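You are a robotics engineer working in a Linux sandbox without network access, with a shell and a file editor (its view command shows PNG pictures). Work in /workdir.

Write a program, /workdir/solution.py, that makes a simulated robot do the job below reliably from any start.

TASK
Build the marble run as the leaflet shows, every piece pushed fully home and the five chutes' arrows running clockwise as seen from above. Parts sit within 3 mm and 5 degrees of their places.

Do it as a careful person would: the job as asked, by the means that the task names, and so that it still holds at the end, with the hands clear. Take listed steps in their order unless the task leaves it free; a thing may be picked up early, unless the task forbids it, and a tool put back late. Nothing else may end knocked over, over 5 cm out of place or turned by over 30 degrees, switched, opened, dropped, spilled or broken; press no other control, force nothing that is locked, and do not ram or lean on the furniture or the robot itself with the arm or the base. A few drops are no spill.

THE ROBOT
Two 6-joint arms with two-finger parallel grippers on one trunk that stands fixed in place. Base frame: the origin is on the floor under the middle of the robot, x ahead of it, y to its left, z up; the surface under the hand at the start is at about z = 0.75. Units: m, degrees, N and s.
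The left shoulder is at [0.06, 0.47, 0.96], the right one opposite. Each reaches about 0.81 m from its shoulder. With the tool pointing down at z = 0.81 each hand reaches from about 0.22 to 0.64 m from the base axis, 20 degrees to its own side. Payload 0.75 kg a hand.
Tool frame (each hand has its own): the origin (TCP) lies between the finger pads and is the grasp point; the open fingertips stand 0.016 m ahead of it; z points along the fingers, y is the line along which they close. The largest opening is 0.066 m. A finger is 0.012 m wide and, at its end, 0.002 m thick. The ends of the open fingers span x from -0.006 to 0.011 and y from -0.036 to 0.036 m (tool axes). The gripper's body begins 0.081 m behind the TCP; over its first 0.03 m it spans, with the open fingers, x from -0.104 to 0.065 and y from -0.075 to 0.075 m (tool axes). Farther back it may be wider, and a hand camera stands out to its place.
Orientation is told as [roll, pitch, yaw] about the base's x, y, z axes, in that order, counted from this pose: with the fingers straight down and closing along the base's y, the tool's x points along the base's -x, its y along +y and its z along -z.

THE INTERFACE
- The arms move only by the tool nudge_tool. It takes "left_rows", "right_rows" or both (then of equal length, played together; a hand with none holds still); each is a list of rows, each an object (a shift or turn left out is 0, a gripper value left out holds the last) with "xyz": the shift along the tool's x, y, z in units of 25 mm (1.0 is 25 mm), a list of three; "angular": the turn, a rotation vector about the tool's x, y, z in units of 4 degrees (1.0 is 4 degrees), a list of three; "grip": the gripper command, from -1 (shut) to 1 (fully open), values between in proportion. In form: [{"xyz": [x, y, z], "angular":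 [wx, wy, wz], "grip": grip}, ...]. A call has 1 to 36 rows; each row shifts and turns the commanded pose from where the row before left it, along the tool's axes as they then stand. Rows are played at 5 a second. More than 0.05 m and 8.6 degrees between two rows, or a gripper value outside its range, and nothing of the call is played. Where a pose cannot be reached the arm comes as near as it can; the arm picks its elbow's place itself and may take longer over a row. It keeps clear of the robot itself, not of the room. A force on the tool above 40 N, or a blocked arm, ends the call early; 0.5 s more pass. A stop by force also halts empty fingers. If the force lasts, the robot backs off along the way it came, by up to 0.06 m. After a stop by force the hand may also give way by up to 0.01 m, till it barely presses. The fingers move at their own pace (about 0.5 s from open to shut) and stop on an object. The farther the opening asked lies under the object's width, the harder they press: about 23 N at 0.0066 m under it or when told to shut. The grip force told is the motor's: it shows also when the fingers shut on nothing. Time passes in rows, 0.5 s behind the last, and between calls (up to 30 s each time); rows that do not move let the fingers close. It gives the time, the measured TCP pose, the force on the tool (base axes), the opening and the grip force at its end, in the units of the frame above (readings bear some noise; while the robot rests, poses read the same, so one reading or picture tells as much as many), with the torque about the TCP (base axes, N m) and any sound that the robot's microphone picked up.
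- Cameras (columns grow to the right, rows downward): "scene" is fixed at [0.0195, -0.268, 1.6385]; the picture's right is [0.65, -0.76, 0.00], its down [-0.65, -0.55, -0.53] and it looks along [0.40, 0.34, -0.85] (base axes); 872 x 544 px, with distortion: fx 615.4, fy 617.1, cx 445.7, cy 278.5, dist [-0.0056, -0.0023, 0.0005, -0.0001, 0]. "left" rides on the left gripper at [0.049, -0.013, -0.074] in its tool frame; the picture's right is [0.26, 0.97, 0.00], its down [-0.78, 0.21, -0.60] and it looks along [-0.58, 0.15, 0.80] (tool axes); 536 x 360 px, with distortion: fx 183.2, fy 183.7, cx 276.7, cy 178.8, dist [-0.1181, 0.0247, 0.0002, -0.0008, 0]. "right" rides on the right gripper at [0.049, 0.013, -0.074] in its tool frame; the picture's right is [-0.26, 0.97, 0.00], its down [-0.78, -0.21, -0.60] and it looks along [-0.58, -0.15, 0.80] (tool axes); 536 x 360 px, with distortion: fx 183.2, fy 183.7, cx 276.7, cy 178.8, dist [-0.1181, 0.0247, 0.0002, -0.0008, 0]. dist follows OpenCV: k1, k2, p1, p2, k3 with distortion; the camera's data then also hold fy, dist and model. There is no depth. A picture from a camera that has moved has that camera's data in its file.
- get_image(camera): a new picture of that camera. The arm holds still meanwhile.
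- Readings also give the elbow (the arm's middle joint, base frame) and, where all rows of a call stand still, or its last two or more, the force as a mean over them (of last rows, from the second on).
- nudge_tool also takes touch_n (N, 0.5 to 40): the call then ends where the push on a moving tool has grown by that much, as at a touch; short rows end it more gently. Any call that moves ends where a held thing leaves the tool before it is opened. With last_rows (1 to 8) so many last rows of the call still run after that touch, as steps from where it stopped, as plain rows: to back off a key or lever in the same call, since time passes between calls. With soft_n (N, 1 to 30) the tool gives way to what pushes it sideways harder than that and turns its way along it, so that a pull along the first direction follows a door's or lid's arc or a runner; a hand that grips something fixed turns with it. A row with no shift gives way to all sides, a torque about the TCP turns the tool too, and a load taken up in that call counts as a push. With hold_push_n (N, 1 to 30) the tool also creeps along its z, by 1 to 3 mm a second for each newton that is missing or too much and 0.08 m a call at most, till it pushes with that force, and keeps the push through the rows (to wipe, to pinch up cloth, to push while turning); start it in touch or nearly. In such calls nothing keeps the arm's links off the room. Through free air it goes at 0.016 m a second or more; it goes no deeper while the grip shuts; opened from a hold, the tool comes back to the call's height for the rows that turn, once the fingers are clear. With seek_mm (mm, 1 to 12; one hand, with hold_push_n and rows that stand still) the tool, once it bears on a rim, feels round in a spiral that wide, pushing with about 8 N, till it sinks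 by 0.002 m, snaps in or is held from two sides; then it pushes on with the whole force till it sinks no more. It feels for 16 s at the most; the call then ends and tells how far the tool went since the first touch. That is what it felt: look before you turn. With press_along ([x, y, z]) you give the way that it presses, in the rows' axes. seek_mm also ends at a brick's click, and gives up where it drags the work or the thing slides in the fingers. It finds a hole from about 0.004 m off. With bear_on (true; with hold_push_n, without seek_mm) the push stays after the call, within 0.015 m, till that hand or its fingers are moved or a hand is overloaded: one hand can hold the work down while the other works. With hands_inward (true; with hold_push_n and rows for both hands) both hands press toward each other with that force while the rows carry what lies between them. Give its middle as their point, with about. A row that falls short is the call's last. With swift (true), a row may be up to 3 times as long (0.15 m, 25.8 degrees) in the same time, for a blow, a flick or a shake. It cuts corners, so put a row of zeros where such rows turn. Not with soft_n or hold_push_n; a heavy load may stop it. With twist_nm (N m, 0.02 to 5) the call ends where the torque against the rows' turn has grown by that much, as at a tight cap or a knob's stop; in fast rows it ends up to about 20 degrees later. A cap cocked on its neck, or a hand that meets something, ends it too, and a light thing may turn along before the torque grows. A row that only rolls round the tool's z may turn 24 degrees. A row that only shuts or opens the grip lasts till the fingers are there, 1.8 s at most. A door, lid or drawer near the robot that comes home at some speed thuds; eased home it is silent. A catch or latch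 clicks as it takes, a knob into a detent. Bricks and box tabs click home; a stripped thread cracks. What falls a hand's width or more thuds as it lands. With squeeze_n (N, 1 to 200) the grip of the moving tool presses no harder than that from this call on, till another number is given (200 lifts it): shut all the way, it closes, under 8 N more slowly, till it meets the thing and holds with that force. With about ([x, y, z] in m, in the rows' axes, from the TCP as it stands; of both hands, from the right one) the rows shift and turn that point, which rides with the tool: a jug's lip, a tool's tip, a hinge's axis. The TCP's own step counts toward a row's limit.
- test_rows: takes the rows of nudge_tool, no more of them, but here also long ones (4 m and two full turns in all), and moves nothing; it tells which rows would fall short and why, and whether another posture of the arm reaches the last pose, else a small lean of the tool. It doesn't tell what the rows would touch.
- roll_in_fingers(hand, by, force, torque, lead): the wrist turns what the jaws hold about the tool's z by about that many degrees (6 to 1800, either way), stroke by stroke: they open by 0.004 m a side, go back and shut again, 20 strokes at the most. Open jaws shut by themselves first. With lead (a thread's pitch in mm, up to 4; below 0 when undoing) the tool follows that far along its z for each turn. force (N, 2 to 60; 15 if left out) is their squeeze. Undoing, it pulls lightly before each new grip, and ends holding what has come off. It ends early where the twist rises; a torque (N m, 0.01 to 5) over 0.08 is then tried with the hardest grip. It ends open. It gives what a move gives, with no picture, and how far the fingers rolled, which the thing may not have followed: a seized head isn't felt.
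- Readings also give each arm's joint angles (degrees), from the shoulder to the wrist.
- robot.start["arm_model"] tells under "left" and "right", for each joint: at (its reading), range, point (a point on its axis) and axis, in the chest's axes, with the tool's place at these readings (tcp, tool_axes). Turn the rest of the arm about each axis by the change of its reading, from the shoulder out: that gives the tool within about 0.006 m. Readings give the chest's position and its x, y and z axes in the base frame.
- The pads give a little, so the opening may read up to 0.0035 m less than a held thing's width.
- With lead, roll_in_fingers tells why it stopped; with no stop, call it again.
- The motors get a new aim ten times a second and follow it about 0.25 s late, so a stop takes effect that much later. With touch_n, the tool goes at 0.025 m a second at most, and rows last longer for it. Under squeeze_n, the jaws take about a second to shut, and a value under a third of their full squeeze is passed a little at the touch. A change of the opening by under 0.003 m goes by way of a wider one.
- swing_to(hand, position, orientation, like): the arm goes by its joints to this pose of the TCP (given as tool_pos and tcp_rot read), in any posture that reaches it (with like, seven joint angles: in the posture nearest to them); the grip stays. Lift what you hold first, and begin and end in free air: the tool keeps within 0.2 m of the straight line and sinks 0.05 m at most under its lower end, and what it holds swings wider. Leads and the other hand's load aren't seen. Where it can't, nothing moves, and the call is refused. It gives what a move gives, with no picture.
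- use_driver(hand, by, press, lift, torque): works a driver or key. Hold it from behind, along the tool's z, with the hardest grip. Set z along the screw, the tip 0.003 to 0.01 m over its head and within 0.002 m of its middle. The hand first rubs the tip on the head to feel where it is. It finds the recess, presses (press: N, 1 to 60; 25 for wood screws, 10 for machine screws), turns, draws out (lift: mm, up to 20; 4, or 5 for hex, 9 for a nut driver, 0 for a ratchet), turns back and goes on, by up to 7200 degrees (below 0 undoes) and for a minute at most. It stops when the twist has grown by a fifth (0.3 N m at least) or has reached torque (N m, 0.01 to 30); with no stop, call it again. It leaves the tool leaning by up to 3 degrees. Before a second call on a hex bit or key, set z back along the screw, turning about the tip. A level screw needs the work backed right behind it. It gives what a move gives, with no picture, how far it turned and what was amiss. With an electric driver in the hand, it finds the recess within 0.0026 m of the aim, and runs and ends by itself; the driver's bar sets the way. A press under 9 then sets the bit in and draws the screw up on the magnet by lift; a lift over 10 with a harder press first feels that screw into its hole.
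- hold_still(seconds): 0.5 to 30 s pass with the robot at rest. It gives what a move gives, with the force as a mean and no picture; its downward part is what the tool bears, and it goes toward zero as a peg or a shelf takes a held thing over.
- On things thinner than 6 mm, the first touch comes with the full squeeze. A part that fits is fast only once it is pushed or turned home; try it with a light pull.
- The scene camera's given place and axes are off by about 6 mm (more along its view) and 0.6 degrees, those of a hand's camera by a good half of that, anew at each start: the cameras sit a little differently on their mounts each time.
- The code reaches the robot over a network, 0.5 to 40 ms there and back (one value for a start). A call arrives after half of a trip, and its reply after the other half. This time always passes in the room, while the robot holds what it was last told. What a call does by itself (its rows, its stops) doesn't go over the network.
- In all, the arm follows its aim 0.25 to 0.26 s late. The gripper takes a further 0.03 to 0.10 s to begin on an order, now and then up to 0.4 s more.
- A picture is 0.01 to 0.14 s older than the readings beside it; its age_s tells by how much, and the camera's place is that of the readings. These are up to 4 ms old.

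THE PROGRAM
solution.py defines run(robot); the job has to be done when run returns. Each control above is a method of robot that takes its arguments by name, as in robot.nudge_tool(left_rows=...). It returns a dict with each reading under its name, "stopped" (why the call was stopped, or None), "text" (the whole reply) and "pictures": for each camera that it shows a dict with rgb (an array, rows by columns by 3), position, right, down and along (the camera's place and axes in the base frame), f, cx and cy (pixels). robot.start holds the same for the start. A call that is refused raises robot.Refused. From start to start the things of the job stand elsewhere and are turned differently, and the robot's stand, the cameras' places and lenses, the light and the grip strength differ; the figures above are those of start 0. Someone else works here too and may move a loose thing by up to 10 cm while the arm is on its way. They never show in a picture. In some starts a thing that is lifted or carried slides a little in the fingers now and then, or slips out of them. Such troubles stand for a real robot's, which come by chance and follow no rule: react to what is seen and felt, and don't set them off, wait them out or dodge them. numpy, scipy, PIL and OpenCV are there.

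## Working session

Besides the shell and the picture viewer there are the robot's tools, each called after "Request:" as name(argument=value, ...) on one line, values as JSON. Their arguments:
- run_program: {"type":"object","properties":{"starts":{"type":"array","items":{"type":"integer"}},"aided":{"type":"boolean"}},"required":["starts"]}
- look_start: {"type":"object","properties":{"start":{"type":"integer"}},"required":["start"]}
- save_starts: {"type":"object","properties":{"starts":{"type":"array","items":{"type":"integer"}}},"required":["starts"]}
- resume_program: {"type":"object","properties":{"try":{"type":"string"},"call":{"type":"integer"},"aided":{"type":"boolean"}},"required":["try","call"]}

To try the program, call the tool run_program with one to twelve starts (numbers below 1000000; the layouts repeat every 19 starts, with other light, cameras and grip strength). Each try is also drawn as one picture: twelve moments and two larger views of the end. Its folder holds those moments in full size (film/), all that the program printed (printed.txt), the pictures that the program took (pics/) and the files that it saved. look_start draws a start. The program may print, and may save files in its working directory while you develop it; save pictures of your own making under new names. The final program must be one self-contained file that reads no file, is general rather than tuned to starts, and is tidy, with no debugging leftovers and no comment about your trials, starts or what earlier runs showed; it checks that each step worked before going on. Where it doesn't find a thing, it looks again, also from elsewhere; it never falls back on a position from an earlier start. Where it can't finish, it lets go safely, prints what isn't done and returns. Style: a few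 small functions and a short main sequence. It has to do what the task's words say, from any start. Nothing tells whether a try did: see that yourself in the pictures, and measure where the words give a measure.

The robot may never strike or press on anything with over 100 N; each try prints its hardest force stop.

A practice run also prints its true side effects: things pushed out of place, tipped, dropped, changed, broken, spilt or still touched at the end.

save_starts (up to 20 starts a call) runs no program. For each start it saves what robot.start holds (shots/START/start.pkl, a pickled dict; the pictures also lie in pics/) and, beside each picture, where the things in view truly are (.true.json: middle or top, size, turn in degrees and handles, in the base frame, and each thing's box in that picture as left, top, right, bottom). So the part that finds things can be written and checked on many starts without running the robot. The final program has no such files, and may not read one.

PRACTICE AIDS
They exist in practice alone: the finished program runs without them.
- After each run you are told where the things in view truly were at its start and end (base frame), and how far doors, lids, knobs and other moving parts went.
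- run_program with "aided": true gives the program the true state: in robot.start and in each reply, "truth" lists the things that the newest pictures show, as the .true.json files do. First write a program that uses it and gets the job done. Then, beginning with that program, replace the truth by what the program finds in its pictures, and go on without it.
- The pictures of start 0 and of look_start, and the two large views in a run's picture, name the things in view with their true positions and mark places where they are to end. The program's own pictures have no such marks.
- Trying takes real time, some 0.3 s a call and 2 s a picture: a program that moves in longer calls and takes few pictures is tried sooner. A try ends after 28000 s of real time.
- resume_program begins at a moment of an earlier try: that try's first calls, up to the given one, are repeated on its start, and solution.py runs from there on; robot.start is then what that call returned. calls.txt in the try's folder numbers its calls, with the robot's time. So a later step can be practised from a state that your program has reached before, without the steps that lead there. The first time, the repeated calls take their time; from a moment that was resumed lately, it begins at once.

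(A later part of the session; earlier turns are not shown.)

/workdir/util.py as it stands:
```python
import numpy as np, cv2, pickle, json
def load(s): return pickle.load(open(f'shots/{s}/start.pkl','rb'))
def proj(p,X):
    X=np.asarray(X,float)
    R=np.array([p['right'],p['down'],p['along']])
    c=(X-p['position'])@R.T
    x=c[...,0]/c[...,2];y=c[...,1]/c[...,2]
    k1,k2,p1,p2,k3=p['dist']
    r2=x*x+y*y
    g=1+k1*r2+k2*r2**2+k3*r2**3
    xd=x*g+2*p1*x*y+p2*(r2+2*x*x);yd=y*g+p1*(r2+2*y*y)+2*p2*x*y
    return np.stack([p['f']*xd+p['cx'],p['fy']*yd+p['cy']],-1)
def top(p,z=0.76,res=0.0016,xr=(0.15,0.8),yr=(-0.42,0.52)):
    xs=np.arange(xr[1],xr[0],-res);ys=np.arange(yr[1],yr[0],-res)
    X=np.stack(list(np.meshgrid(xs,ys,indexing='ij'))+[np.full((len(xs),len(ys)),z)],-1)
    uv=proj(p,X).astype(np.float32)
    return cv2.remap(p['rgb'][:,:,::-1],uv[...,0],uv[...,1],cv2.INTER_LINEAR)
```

View /workdir/v/a.png

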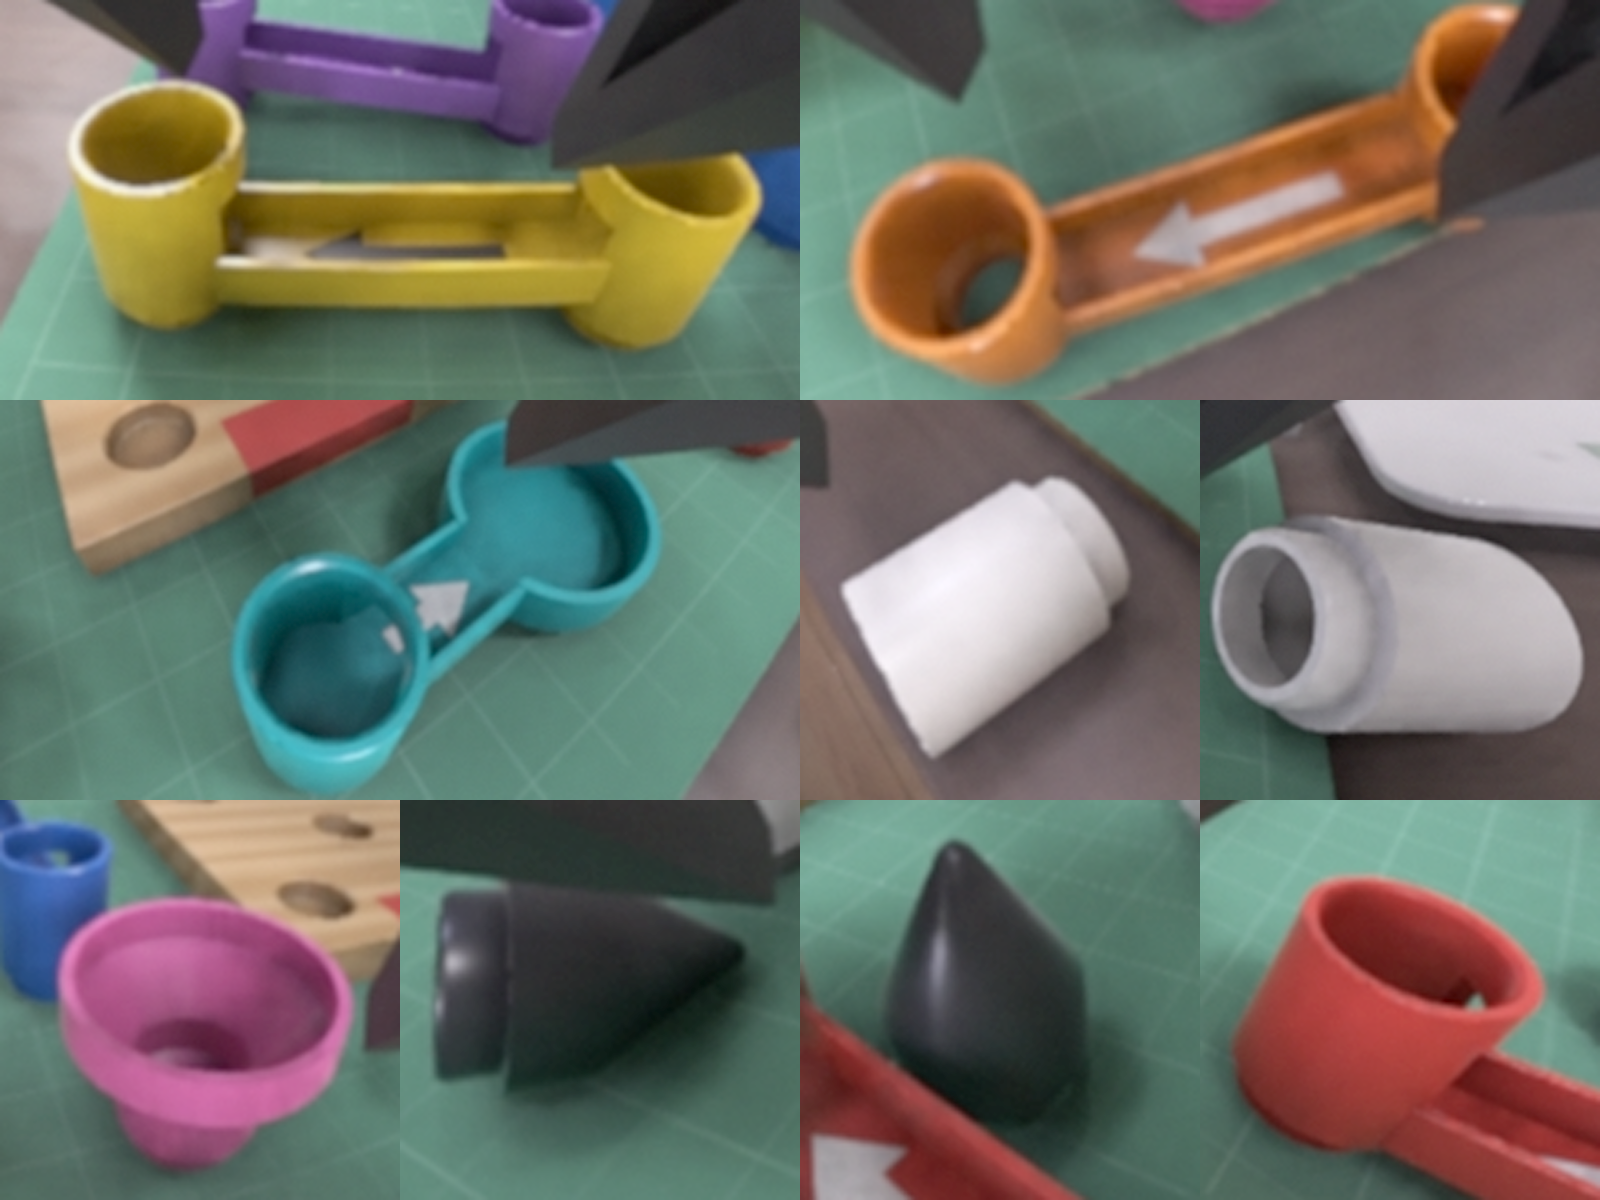

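```bash
cd /workdir && cat > kin.py <<'E'
import numpy as np
from scipy.spatial.transform import Rotation as Rot
R0=np.diag([-1.,1,-1])
SH={'left':np.array([.06,.47,.96]),'right':np.array([.06,-.47,.96])}
def toolR(az,tilt,roll=0):
    return (Rot.from_euler('z',az,degrees=True)*Rot.from_euler('y',-tilt,degrees=True)).as_matrix()@R0@Rot.from_euler('z',roll,degrees=True).as_matrix()
def rpy(R): return Rot.from_matrix(R@R0.T).as_euler('xyz',degrees=True)
def unrpy(o): return Rot.from_euler('xyz',o,degrees=True).as_matrix()@R0
L1,L2,L3,OFF=0.30585,0.30,0.1997,np.radians(11.23)
def Rz(a): c,s=np.cos(a),np.sin(a); return np.array([[c,-s,0],[s,c,0],[0,0,1]])
def Ry(a): c,s=np.cos(a),np.sin(a); return np.array([[c,0,s],[0,1,0],[-s,0,c]])
def ik(h,p,R):
    w=p-L3*R[:,2]-SH[h]
    a=np.arctan2(w[1],w[0]); r=np.hypot(w[0],w[1]); d=np.linalg.norm(w)
    if d>L1+L2: return None
    e=np.arccos((d*d-L1*L1-L2*L2)/(2*L1*L2))
    s=np.arctan2(r,w[2])-np.arctan2(L2*np.sin(e),L1+L2*np.cos(e))
    M=(Rz(a)@Ry(s+e)).T@R
    q5=np.arccos(np.clip(M[2,2],-1,1)); q4=np.arctan2(M[1,2],M[0,2]); q6=np.arctan2(M[2,1],-M[2,0])
    if abs(q4)>np.pi/2: q4-=np.sign(q4)*np.pi; q5=-q5; q6-=np.sign(q6)*np.pi
    return np.array([a,s-OFF,e+OFF,q4,q5,q6])
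def fk(h,q):
    A=Rz(q[0])@Ry(q[1]+OFF); e=SH[h]+L1*A[:,2]
    B=A@Ry(q[2]-OFF); w=e+L2*B[:,2]
    C=B@Rz(q[3]); D=C@Ry(q[4]); R=D@Rz(q[5])
    axes=np.array([[0,0,1.],A[:,1],A[:,1],B[:,2],C[:,1],D[:,2]]); pts=np.array([SH[h],SH[h],e,w,w,w])
    return w+L3*R[:,2],R,axes,pts
E
python3 -c "
from kin import *
import pickle
L=pickle.load(open('runs/004_start0/log.pkl','rb'))
for t,r in L:
    if t.startswith('swing'):
        h=t.split()[1]
        print(h,np.degrees(ik(h,np.array(r[h+'_tool_pos']),unrpy(r[h+'_tcp_rot']))).round(1),r[h+'_joint angles'])
"
cat > solution.py <<'E'
import sys; sys.path.insert(0,'/workdir')
from kin import *
import pickle,time
def run(robot):
    log=[];t0=time.time()
    rng=np.random.default_rng(int(robot.start['left_tool_pos'][0]*1e4))
    def go(h,p,R):
        try: return robot.swing_to(hand=h,position=list(map(float,p)),orientation=list(map(float,rpy(R))))
        except robot.Refused as e: print('refused',p,e)
    park={'left':[0.35,0.55,1.05],'right':[0.35,-0.55,1.05]}
    for h in park: go(h,park[h],toolR(0,0))
    scene=robot.get_image(camera='scene')
    for h,sg in (('left',1),('right',-1)):
        n=0
        while n<36:
            p=np.array([rng.uniform(.33,.55),0.03+sg*rng.uniform(0,.3),rng.uniform(.88,1.0)])
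            d=p-SH[h]; az=np.degrees(np.arctan2(d[1],d[0]))
            R=toolR(az+rng.uniform(-50,50),rng.uniform(0,40),rng.uniform(-30,30))
            if n%6==5: R=toolR(az+rng.uniform(-30,30),rng.uniform(0,30),rng.choice([-1,1])*rng.uniform(60,150)); p[2]=max(p[2],.93)
            q=ik(h,p,R)
            if q is None or q[2]<np.radians(30) or q[4]<np.radians(15) or abs(q[5])>2.9: continue
            r=go(h,p,R)
            if r is None: continue
            if n%12==11: r=robot.nudge_tool(**{h+'_rows':[{'grip':[0,-1,1][n//12]}]})
            im=robot.get_image(camera=h)
            log.append(dict(h=h,p=p,R=R,r=r,pic=im['pictures'][h],truth=im['truth']));n+=1
        go(h,park[h],toolR(0,0))
    pickle.dump(dict(log=log,scene=scene,start=robot.start),open('log.pkl','wb'))
    print('real',time.time()-t0,time.ctime(t0))
E
```

```text
left [-3.310e+01  1.230e+01  1.199e+02 -1.000e-01  4.820e+01  0.000e+00] [33.2, 12.3, 0.0, 119.9, 0.1, 48.2, -0.1]
left [-30.8  10.5 132.1   0.8   9.   -1. ] [30.7, 10.5, 0.0, 132.0, -0.3, 9.2, 0.4]
left [-42.6  25.  103.1   0.3  32.7  -0.3] [42.6, 25.0, 0.0, 103.1, -0.2, 32.8, 0.2]
left [-35.6  35.8  79.4  -0.1  45.7   0.3] [35.6, 35.8, 0.0, 79.4, 0.2, 45.8, -0.4]
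left [-10.2  10.8 131.5  -1.3   9.3   1.4] [10.2, 10.9, 0.0, 131.4, 1.1, 9.4, -1.3]
left [ 5.800e+00 -1.050e+01  1.152e+02  0.000e+00  7.670e+01  1.000e-01] [-5.8, -10.5, 0.0, 115.2, 0.0, 76.8, -0.2]
right [65.6 41.5 74.5  0.2 44.5  0.2] [65.6, 41.6, 0.0, 74.4, 0.1, 44.6, 0.2]
right [ 58.5  37.5  85.  -21.6  50.8  70.6] [58.5, 37.5, 0.0, 85.0, -21.5, 50.8, 70.6]
right [46.6 34.4 94.1 -0.  24.1  0.1] [46.7, 34.4, 0.0, 94.0, -0.1, 24.1, 0.2]
right [ 3.570e+01  3.220e+01  1.002e+02  1.000e-01  1.520e+01 -3.000e-01] [35.7, 32.1, 0.0, 100.2, 0.1, 15.2, -0.3]
right [ 42.3  44.   51.7 -25.9  61.   50.1] [42.3, 43.9, 0.0, 51.7, -25.9, 61.0, 50.1]
right [  4.1 -10.4 114.3  -0.2  77.2   0.3] [4.1, -10.4, 0.0, 114.3, -0.2, 77.2, 0.3]
```

Request:
run_program(starts=[16,15,17,10], aided=true)

```text
start 16: the program ran to its end; ended at 137 s after 155 calls; force stops 0; side effects: none; picture: runs/005_start16/film.png
truly, at the start (base frame, m): finish dish middle [0.383, 0.032, 0.778], turned 101.0 degrees; blue chute middle [0.58, 0.285, 0.778], turned -88.0 degrees; red chute middle [0.321, -0.202, 0.775], turned -71.0 degrees; yellow chute middle [0.45, 0.285, 0.778], turned 88.0 degrees; purple chute middle [0.515, 0.29, 0.778], turned -92.0 degrees; orange chute middle [0.388, 0.3, 0.778], turned 100.0 degrees; column tube middle [0.549, -0.101, 0.778], turned 103.0 degrees; column tube middle [0.58, -0.163, 0.778], turned -90.0 degrees; column tube middle [0.58, -0.226, 0.778], turned -90.0 degrees; column tube middle [0.317, 0.144, 0.772], turned -43.0 degrees; column tube middle [0.503, -0.15, 0.778], turned -1.0 degrees; column tube middle [0.514, -0.226, 0.778], turned -90.0 degrees; column tube middle [0.416, -0.234, 0.778], turned -101.0 degrees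; column tube middle [0.448, -0.163, 0.778], turned -90.0 degrees; column tube middle [0.654, 0.142, 0.772], turned 66.0 degrees; column tube middle [0.299, -0.002, 0.772], turned 177.0 degrees
truly, at the end (base frame, m): finish dish middle [0.383, 0.032, 0.778], turned 101.0 degrees; blue chute middle [0.58, 0.285, 0.778], turned -88.0 degrees; red chute middle [0.321, -0.202, 0.775], turned -71.0 degrees; yellow chute middle [0.45, 0.285, 0.778], turned 88.0 degrees; purple chute middle [0.515, 0.29, 0.778], turned -92.0 degrees; orange chute middle [0.388, 0.3, 0.778], turned 100.0 degrees; column tube middle [0.549, -0.101, 0.778], turned 103.0 degrees; column tube middle [0.58, -0.163, 0.778], turned -90.0 degrees; column tube middle [0.58, -0.226, 0.778], turned -90.0 degrees; column tube middle [0.317, 0.144, 0.772], turned -43.0 degrees; column tube middle [0.503, -0.15, 0.778], turned -1.0 degrees; column tube middle [0.514, -0.226, 0.778], turned -90.0 degrees; column tube middle [0.416, -0.234, 0.778], turned -101.0 degrees; column tube middle [0.448, -0.163, 0.778], turned -90.0 degrees; column tube middle [0.654, 0.142, 0.772], turned 66.0 degrees; marble funnel middle [0.41, 0.155, 0.778], turned -90.0 degrees
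real 256.4787349700928 Tue Dec 22 16:01:07 2026

start 15: the program ran to its end; ended at 146 s after 155 calls; force stops 0; side effects: none; picture: runs/005_start15/film.png
truly, at the start (base frame, m): finish dish middle [0.387, -0.071, 0.778], turned -87.0 degrees; blue chute middle [0.58, 0.185, 0.778], turned -88.0 degrees; red chute middle [0.358, -0.36, 0.778], turned -85.0 degrees; yellow chute middle [0.45, 0.185, 0.778], turned 88.0 degrees; purple chute middle [0.515, 0.19, 0.778], turned -92.0 degrees; orange chute middle [0.35, 0.254, 0.775], turned -63.0 degrees; column tube middle [0.58, -0.2, 0.778], turned -90.0 degrees; column tube middle [0.58, -0.263, 0.778], turned -90.0 degrees; column tube middle [0.58, -0.326, 0.778], turned -90.0 degrees; column tube middle [0.514, -0.2, 0.778], turned -90.0 degrees; column tube middle [0.514, -0.263, 0.778], turned -90.0 degrees; column tube middle [0.295, -0.229, 0.772], turned -142.0 degrees; column tube middle [0.31, -0.014, 0.772], turned 62.0 degrees; column tube middle [0.51, -0.326, 0.778], turned -20.0 degrees; column tube middle [0.604, 0.067, 0.778], turned 163.0 degrees; column tube middle [0.454, -0.197, 0.778], turned 33.0 degrees
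truly, at the end (base frame, m): finish dish middle [0.387, -0.071, 0.778], turned -87.0 degrees; blue chute middle [0.58, 0.185, 0.778], turned -88.0 degrees; red chute middle [0.358, -0.36, 0.778], turned -85.0 degrees; yellow chute middle [0.45, 0.185, 0.778], turned 88.0 degrees; purple chute middle [0.515, 0.19, 0.778], turned -92.0 degrees; orange chute middle [0.35, 0.254, 0.775], turned -63.0 degrees; column tube middle [0.58, -0.326, 0.778], turned -90.0 degrees; column tube middle [0.514, -0.2, 0.778], turned -90.0 degrees; column tube middle [0.514, -0.263, 0.778], turned -90.0 degrees; column tube middle [0.295, -0.229, 0.772], turned -142.0 degrees; column tube middle [0.604, 0.067, 0.778], turned 163.0 degrees; column tube middle [0.454, -0.197, 0.778], turned 33.0 degrees; marble funnel middle [0.383, 0.053, 0.778], turned -177.0 degrees; spire middle [0.432, -0.27, 0.778], turned 49.0 degrees; kitchen scale tare button middle [0.584, -0.575, 0.769], slid to -0.0 (shut 0.0, open 0.002); plush toy middle [0.633, 0.578, 0.771]
truly, parts that move: function key slides from 0 (shut) to 4 (open) mm: -0 at the start, -0 to -0 on the way, -0 at the end; menu key slides from 0 (shut) to 4 (open) mm: -0 at the start, -0 to -0 on the way, -0 at the end; kitchen scale tare button slides from 0 (shut) to 2 (open) mm: -0 at the start, -0 to -0 on the way, -0 at the end
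real 270.3152561187744 Tue Dec 22 16:01:06 2026

start 17: the program ran to its end; ended at 146 s after 155 calls; force stops 0; side effects: none; picture: runs/005_start17/film.png
truly, at the start (base frame, m): finish dish middle [0.361, -0.014, 0.778], turned 61.0 degrees; blue chute middle [0.58, 0.235, 0.778], turned -88.0 degrees; red chute middle [0.375, -0.205, 0.778], turned 93.0 degrees; yellow chute middle [0.45, 0.235, 0.778], turned 88.0 degrees; purple chute middle [0.515, 0.24, 0.778], turned -92.0 degrees; orange chute middle [0.346, 0.272, 0.775], turned -6.0 degrees; column tube middle [0.58, -0.15, 0.778], turned -90.0 degrees; column tube middle [0.58, -0.213, 0.778], turned -90.0 degrees; column tube middle [0.58, -0.276, 0.778], turned -90.0 degrees; column tube middle [0.313, -0.173, 0.772], turned -136.0 degrees; column tube middle [0.299, -0.243, 0.772], turned 109.0 degrees; column tube middle [0.529, -0.221, 0.778], turned 132.0 degrees; column tube middle [0.448, -0.15, 0.778], turned -90.0 degrees; column tube middle [0.506, -0.297, 0.778], turned 147.0 degrees; column tube middle [0.661, 0.218, 0.772], turned 62.0 degrees; column tube middle [0.459, 0.124, 0.778], turned 144.0 degrees
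truly, at the end (base frame, m): finish dish middle [0.361, -0.014, 0.778], turned 61.0 degrees; blue chute middle [0.58, 0.235, 0.778], turned -88.0 degrees; red chute middle [0.375, -0.205, 0.778], turned 93.0 degrees; yellow chute middle [0.45, 0.235, 0.778], turned 88.0 degrees; purple chute middle [0.515, 0.24, 0.778], turned -92.0 degrees; orange chute middle [0.346, 0.272, 0.775], turned -6.0 degrees; column tube middle [0.58, -0.15, 0.778], turned -90.0 degrees; column tube middle [0.58, -0.213, 0.778], turned -90.0 degrees; column tube middle [0.58, -0.276, 0.778], turned -90.0 degrees; column tube middle [0.313, -0.173, 0.772], turned -136.0 degrees; column tube middle [0.299, -0.243, 0.772], turned 109.0 degrees; column tube middle [0.529, -0.221, 0.778], turned 132.0 degrees; column tube middle [0.448, -0.15, 0.778], turned -90.0 degrees; column tube middle [0.506, -0.297, 0.778], turned 147.0 degrees; column tube middle [0.661, 0.218, 0.772], turned 62.0 degrees; column tube middle [0.459, 0.124, 0.778], turned 144.0 degrees
real 264.7371323108673 Tue Dec 22 16:01:07 2026

start 10: the program ran to its end; ended at 143 s after 155 calls; force stops 0; side effects: none; picture: runs/005_start10/film.png
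truly, at the start (base frame, m): finish dish middle [0.349, 0.091, 0.778], turned 162.0 degrees; blue chute middle [0.58, 0.385, 0.778], turned -88.0 degrees; red chute middle [0.375, -0.055, 0.778], turned 93.0 degrees; yellow chute middle [0.45, 0.385, 0.778], turned 88.0 degrees; purple chute middle [0.5, 0.393, 0.778], turned -90.0 degrees; orange chute middle [0.342, 0.351, 0.775], turned -27.0 degrees; column tube middle [0.58, 0.0, 0.778], turned -90.0 degrees; column tube middle [0.547, -0.049, 0.778], turned -93.0 degrees; column tube middle [0.58, -0.126, 0.778], turned -90.0 degrees; column tube middle [0.388, 0.168, 0.778], turned -24.0 degrees; column tube middle [0.458, -0.141, 0.778], turned -141.0 degrees; column tube middle [0.523, 0.013, 0.778], turned 168.0 degrees; column tube middle [0.315, -0.075, 0.772], turned -33.0 degrees; column tube middle [0.427, -0.081, 0.778], turned 99.0 degrees; column tube middle [0.663, 0.373, 0.772], turned 166.0 degrees; column tube middle [0.34, 0.251, 0.778], turned -171.0 degrees
truly, at the end (base frame, m): finish dish middle [0.349, 0.091, 0.778], turned 162.0 degrees; blue chute middle [0.58, 0.385, 0.778], turned -88.0 degrees; red chute middle [0.375, -0.055, 0.778], turned 93.0 degrees; yellow chute middle [0.45, 0.385, 0.778], turned 88.0 degrees; purple chute middle [0.5, 0.393, 0.778], turned -90.0 degrees; orange chute middle [0.342, 0.351, 0.775], turned -27.0 degrees; column tube middle [0.58, 0.0, 0.778], turned -90.0 degrees; column tube middle [0.522, -0.096, 0.778], turned -92.0 degrees; column tube middle [0.58, -0.126, 0.778], turned -90.0 degrees; column tube middle [0.388, 0.168, 0.778], turned -24.0 degrees; column tube middle [0.458, -0.141, 0.778], turned -141.0 degrees; column tube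 middle [0.523, 0.013, 0.778], turned 168.0 degrees; column tube middle [0.315, -0.075, 0.772], turned -33.0 degrees; column tube middle [0.427, -0.081, 0.778], turned 99.0 degrees; column tube middle [0.663, 0.373, 0.772], turned 166.0 degrees; column tube middle [0.34, 0.251, 0.778], turned -171.0 degrees
real 257.0888478755951 Tue Dec 22 16:01:06 2026
```

```bash
cd /workdir && cat > fit0.py <<'E'
import numpy as np, cv2, pickle
from kin import *
def pose(R=np.eye(3),p=(0,0,0)):
    T=np.eye(4);T[:3,:3]=R;T[:3,3]=p;return T
def twist(x,c):
    R=Rot.from_rotvec(x[3:]).as_matrix(); return pose(R,c-R@c+x[:3])
def campose(p):
    R=np.array([p['right'],p['down'],p['along']]).T
    u,_,v=np.linalg.svd(R); return pose(u@v,p['position'])
def project(p,T,X):
    c=(X-T[:3,3])@T[:3,:3]
    z=np.maximum(c[...,2],1e-3);x=c[...,0]/z;y=c[...,1]/z
    k1,k2,p1,p2,k3=p['dist'];r2=x*x+y*y;g=1+k1*r2+k2*r2**2
    return np.stack([p['f']*(x*g+2*p1*x*y+p2*(r2+2*x*x))+p['cx'],p['fy']*(y*g+p1*(r2+2*y*y)+2*p2*x*y)+p['cy']],-1)
E
python3 -c "
from fit0 import *
S={}
for s in (15,16,17,10):
    D=pickle.load(open(f'runs/005_start{s}/log.pkl','rb'))
    for e in D['log']:
        for t in e['truth']: S[t['name']]=t
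for k,v in S.items(): print({a:b for a,b in v.items() if a!='box'})
D=pickle.load(open(f'runs/005_start16/log.pkl','rb'))
ims=[]
for e in [D['log'][i] for i in (0,1,11,23,24,36,37,47,59)]:
    p=e['pic'];im=p['rgb'][:,:,::-1].copy();T=campose(p)
    a=np.linspace(0,6.28,30)
    for t in e['truth']:
        c=np.array(t['centre']);y=np.radians(t.get('yaw',0))
        for o in ([0] if 'tube' in t['name'] else [-.05,.05] if 'chute' in t['name'] else []):
            X=c+[o*np.cos(y),o*np.sin(y),.022]+.016*np.stack([np.cos(a),np.sin(a),0*a],1)
            cv2.polylines(im,[project(p,T,X).clip(-1e4,1e4).round().astype(np.int32)],True,(0,255,255),1)
    ims.append(im)
cv2.imwrite('v/a.png',np.vstack([np.hstack(ims[i:i+3]) for i in (0,3,6)]))
"
```

```text
{'name': 'finish dish', 'centre': [0.349, 0.091, 0.778], 'size': [0.114, 0.054, 0.044], 'yaw': 162.0, 'tilt': 0, 'foot_top_z': [0.756, 0.8]}
{'name': 'blue chute', 'centre': [0.58, 0.385, 0.778], 'size': [0.132, 0.032, 0.044], 'yaw': -88.0, 'tilt': 0, 'foot_top_z': [0.756, 0.8]}
{'name': 'red chute', 'centre': [0.375, -0.055, 0.778], 'size': [0.132, 0.032, 0.044], 'yaw': 93.0, 'tilt': 0, 'foot_top_z': [0.756, 0.8]}
{'name': 'yellow chute', 'centre': [0.45, 0.385, 0.778], 'size': [0.132, 0.032, 0.044], 'yaw': 88.0, 'tilt': 0, 'foot_top_z': [0.756, 0.8]}
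{'name': 'purple chute', 'centre': [0.5, 0.393, 0.778], 'size': [0.132, 0.032, 0.044], 'yaw': -90.0, 'tilt': 0, 'foot_top_z': [0.756, 0.8]}
{'name': 'orange chute', 'centre': [0.342, 0.351, 0.775], 'size': [0.132, 0.032, 0.044], 'yaw': -27.0, 'tilt': 4, 'foot_top_z': [0.749, 0.801]}
{'name': 'column tube', 'centre': [0.34, 0.251, 0.778], 'size': [0.032, 0.032, 0.044], 'yaw': -171.0, 'tilt': 0, 'foot_top_z': [0.756, 0.8]}
{'name': 'marble funnel', 'centre': [0.41, 0.155, 0.778], 'size': [0.056, 0.056, 0.044], 'yaw': -90.0, 'tilt': 0, 'foot_top_z': [0.756, 0.8]}
{'name': 'spire', 'centre': [0.394, -0.173, 0.778], 'size': [0.032, 0.032, 0.044], 'yaw': 178.0, 'tilt': 0, 'foot_top_z': [0.756, 0.8]}
{'name': 'green project board', 'centre': [0.475, -0.07, 0.753], 'size': [0.68, 0.29, 0.006], 'yaw': -90.0, 'tilt': 0, 'foot_top_z': [0.75, 0.756]}
{'name': 'marble run base', 'centre': [0.52, -0.07, 0.764], 'size': [0.156, 0.156, 0.016], 'yaw': -90.0, 'tilt': 0, 'foot_top_z': [0.756, 0.772]}
{'name': 'plush toy', 'centre': [0.633, 0.578, 0.771], 'corners': [[0.727, 0.584, 0.765], [0.686, 0.657, 0.763], [0.542, 0.541, 0.769], [0.576, 0.49, 0.771]], 'top_z': 0.811}
{'name': 'marble run leaflet', 'centre': [0.728, -0.221, 0.883], 'size': [0.405, 0.193, 0.265], 'yaw': -90.0, 'tilt': 0, 'foot_top_z': [0.75, 1.015]}
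{'name': 'function key', 'centre': [0.741, 0.053, 0.775], 'handles': [[0.74, 0.053, 0.781]], 'moves': 'slides', 'axis': [0.0, 0.0, -1.0], 'now': -0.0, 'shut_open': [0.0, 0.004]}
{'name': 'menu key', 'centre': [0.744, 0.029, 0.775], 'handles': [[0.743, 0.029, 0.781]], 'moves': 'slides', 'axis': [0.0, 0.0, -1.0], 'now': -0.0, 'shut_open': [0.0, 0.004]}
```

View /workdir/v/a.png

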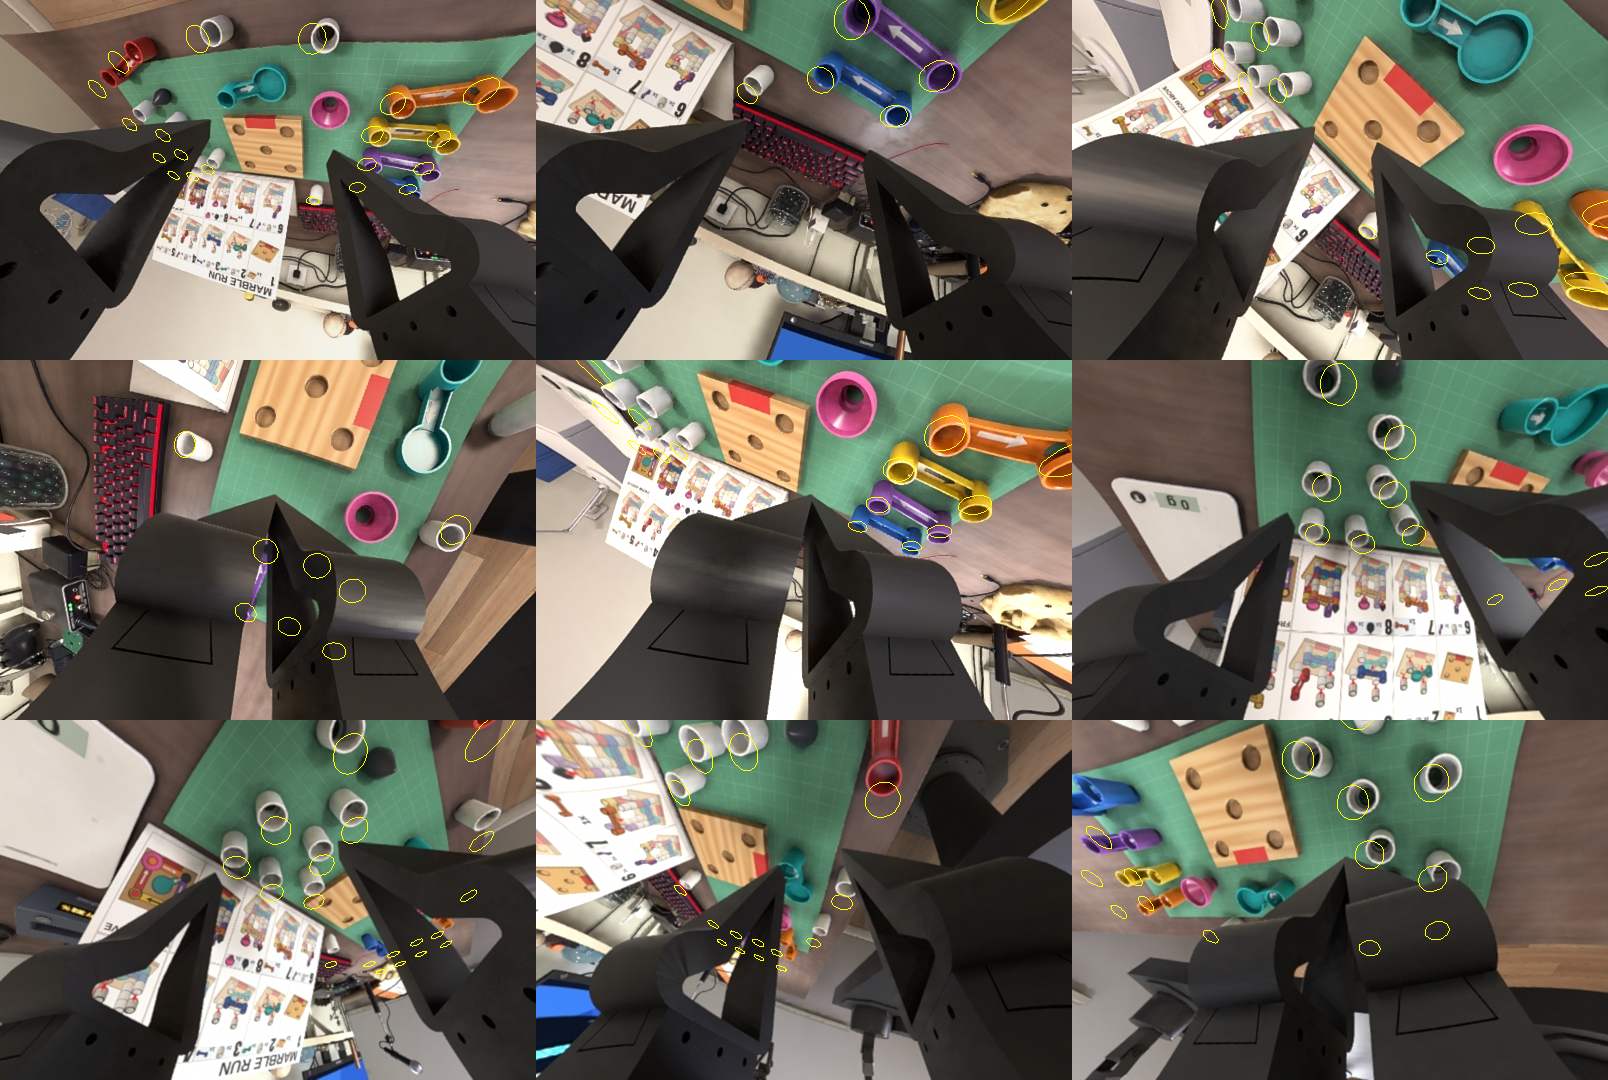

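```bash
cd /workdir && python3 -c "
from util import *
from fit0 import *
rows=[]
for h in ('left','right'):
    ims=[]
    for s in range(12):
        d=load(s);p=d['pictures'][h]
        T=np.linalg.inv(pose(unrpy(d[h+'_tcp_rot']),d[h+'_tool_pos']))@campose(p)
        if s<6: print(h,s,T[:3,3].round(4),T[:3,0].round(3),T[:3,2].round(3),p['f'],p['fy'],p['cx'],p['cy'],p['dist'],p['rgb'].shape)
        ims.append(cv2.resize((255*(p['rgb'][:,:,::-1]/255.)**.6).astype(np.uint8),None,fx=.5,fy=.5,interpolation=cv2.INTER_AREA))
    rows+=[np.hstack(ims[:6]),np.hstack(ims[6:])]
cv2.imwrite('v/a.png',np.vstack(rows))
"
```

```text
left 0 [ 0.0475 -0.0133 -0.0745] [0.255 0.967 0.   ] [-0.577  0.152  0.803] 183.2 183.7 276.7 178.8 [-0.1181  0.0247  0.0002 -0.0008  0.    ] (360, 536, 3)
left 1 [ 0.0477 -0.0135 -0.0748] [ 0.257  0.966 -0.002] [-0.576  0.155  0.802] 183.2 183.7 276.7 178.8 [-0.1181  0.0247  0.0002 -0.0008  0.    ] (360, 536, 3)
left 2 [ 0.0494 -0.0129 -0.0745] [0.256 0.967 0.   ] [-0.578  0.153  0.801] 183.2 183.7 276.7 178.8 [-0.1181  0.0247  0.0002 -0.0008  0.    ] (360, 536, 3)
left 3 [ 0.0485 -0.012  -0.0745] [0.257 0.966 0.   ] [-0.576  0.153  0.803] 183.2 183.7 276.7 178.8 [-0.1181  0.0247  0.0002 -0.0008  0.    ] (360, 536, 3)
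left 4 [ 0.0478 -0.0128 -0.0748] [0.256 0.967 0.   ] [-0.578  0.153  0.801] 183.2 183.7 276.7 178.8 [-0.1181  0.0247  0.0002 -0.0008  0.    ] (360, 536, 3)
left 5 [ 0.0486 -0.0119 -0.0746] [0.257 0.966 0.   ] [-0.576  0.154  0.803] 183.2 183.7 276.7 178.8 [-0.1181  0.0247  0.0002 -0.0008  0.    ] (360, 536, 3)
right 0 [ 0.0487  0.0139 -0.074 ] [-0.257  0.966  0.001] [-0.577 -0.154  0.802] 183.2 183.7 276.7 178.8 [-0.1181  0.0247  0.0002 -0.0008  0.    ] (360, 536, 3)
right 1 [ 0.0489  0.0139 -0.074 ] [-0.255  0.967 -0.001] [-0.577 -0.151  0.803] 183.2 183.7 276.7 178.8 [-0.1181  0.0247  0.0002 -0.0008  0.    ] (360, 536, 3)
right 2 [ 0.048   0.0121 -0.0741] [-0.256  0.967 -0.001] [-0.578 -0.152  0.801] 183.2 183.7 276.7 178.8 [-0.1181  0.0247  0.0002 -0.0008  0.    ] (360, 536, 3)
right 3 [ 0.0491  0.0121 -0.0741] [-0.255  0.967  0.001] [-0.576 -0.153  0.803] 183.2 183.7 276.7 178.8 [-0.1181  0.0247  0.0002 -0.0008  0.    ] (360, 536, 3)
right 4 [ 0.0494  0.0129 -0.074 ] [-0.257  0.967 -0.001] [-0.578 -0.152  0.802] 183.2 183.7 276.7 178.8 [-0.1181  0.0247  0.0002 -0.0008  0.    ] (360, 536, 3)
right 5 [ 0.0493  0.0122 -0.0738] [-0.255  0.967  0.001] [-0.576 -0.153  0.803] 183.2 183.7 276.7 178.8 [-0.1181  0.0247  0.0002 -0.0008  0.    ] (360, 536, 3)
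```

View /workdir/v/a.png

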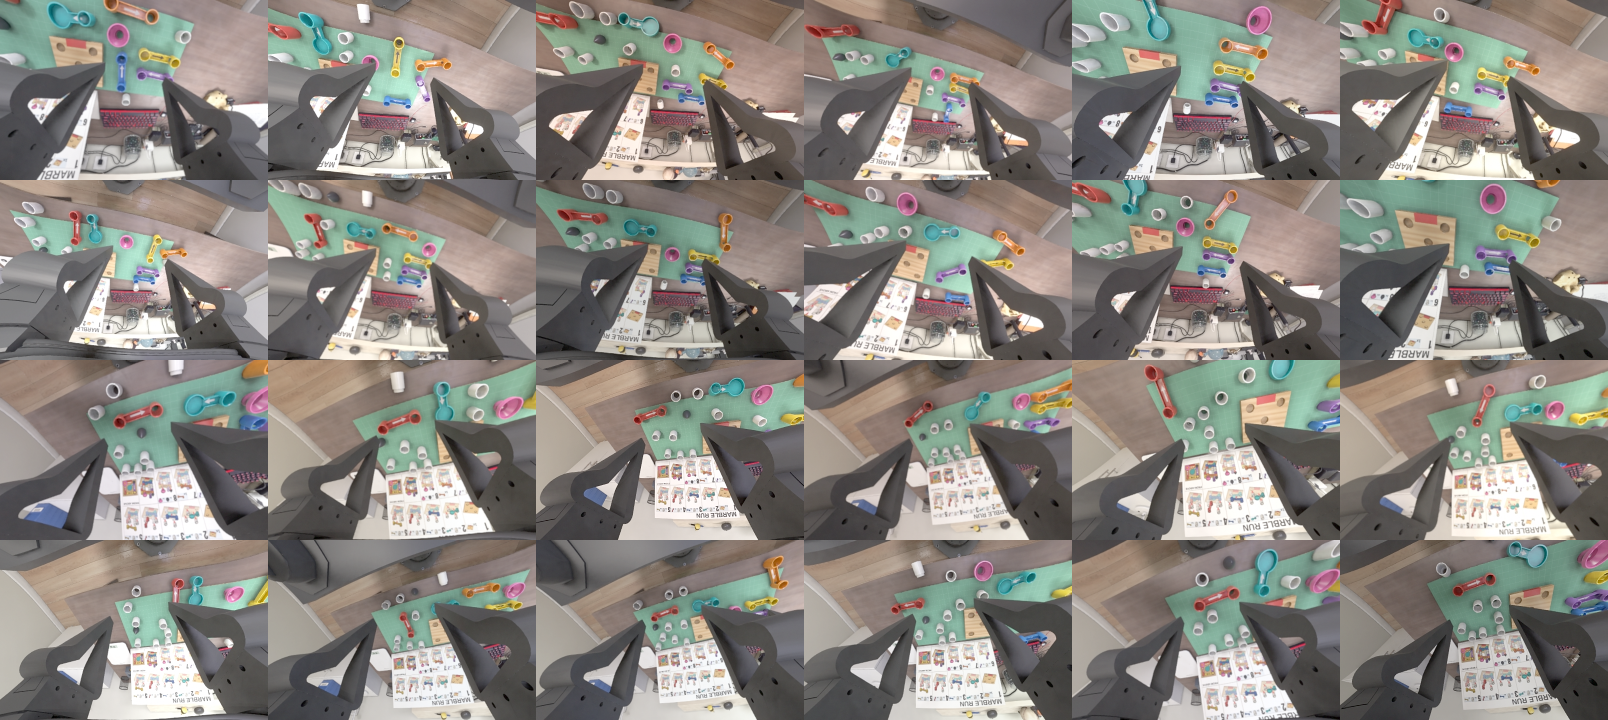

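```bash
cd /workdir && python3 -c "
from util import *
from fit0 import *
import os
for h in ('left','right'):
    A=[]
    for s in sorted(map(int,os.listdir('shots'))):
        d=load(s);p=d['pictures'][h]
        T=np.linalg.inv(pose(unrpy(d[h+'_tcp_rot']),d[h+'_tool_pos']))@campose(p)
        A.append(np.r_[T[:3,3],T[:3,0],T[:3,2],p['f'],p['cx'],p['dist'][0],d[h+'_gripper_width'],d[h+'_tool_pos']])
    A=np.array(A);np.set_printoptions(suppress=True,precision=4,linewidth=200)
    print(A.mean(0));print(A.min(0));print(A.max(0));print(A[6])
ims=[(255*(load(s)['pictures'][h]['rgb'][:,:,::-1]/255.)**.5).astype(np.uint8) for s,h in ((6,'left'),(9,'left'),(0,'left'),(0,'right'),(2,'right'),(6,'right'))]
cv2.imwrite('v/a.png',np.vstack([np.hstack(ims[:3]),np.hstack(ims[3:])]))
"
```

```text
[  0.0483  -0.0129  -0.0746   0.256    0.9667  -0.0001  -0.5767   0.1529   0.8025 183.2    276.7     -0.1181   0.066    0.3437   0.1672   1.0328]
[  0.0469  -0.014   -0.0751   0.254    0.9663  -0.0019  -0.5784   0.1503   0.8013 183.2    276.7     -0.1181   0.0657   0.2639   0.0603   0.9678]
[  0.0494  -0.0118  -0.0731   0.2575   0.9672   0.0022  -0.5746   0.155    0.8042 183.2    276.7     -0.1181   0.0662   0.4308   0.3544   1.0958]
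[  0.047   -0.0132  -0.0742   0.2569   0.9664   0.0006  -0.5746   0.1522   0.8042 183.2    276.7     -0.1181   0.066    0.3133   0.1635   1.0828]
[  0.0487   0.013   -0.074   -0.2561   0.9667  -0.      -0.5767  -0.1528   0.8025 183.2    276.7     -0.1181   0.066    0.3261  -0.1361   1.0345]
[  0.0475   0.0117  -0.0746  -0.2581   0.9661  -0.002   -0.5785  -0.1558   0.8015 183.2    276.7     -0.1181   0.0656   0.2597  -0.2664   0.9675]
[  0.0494   0.0139  -0.0736  -0.254    0.9672   0.0027  -0.5755  -0.151    0.8035 183.2    276.7     -0.1181   0.0664   0.4124  -0.0341   1.0944]
[  0.0493   0.0136  -0.0742  -0.2545   0.9671   0.0014  -0.5757  -0.1527   0.8032 183.2    276.7     -0.1181   0.0661   0.3103  -0.168    1.0484]
```

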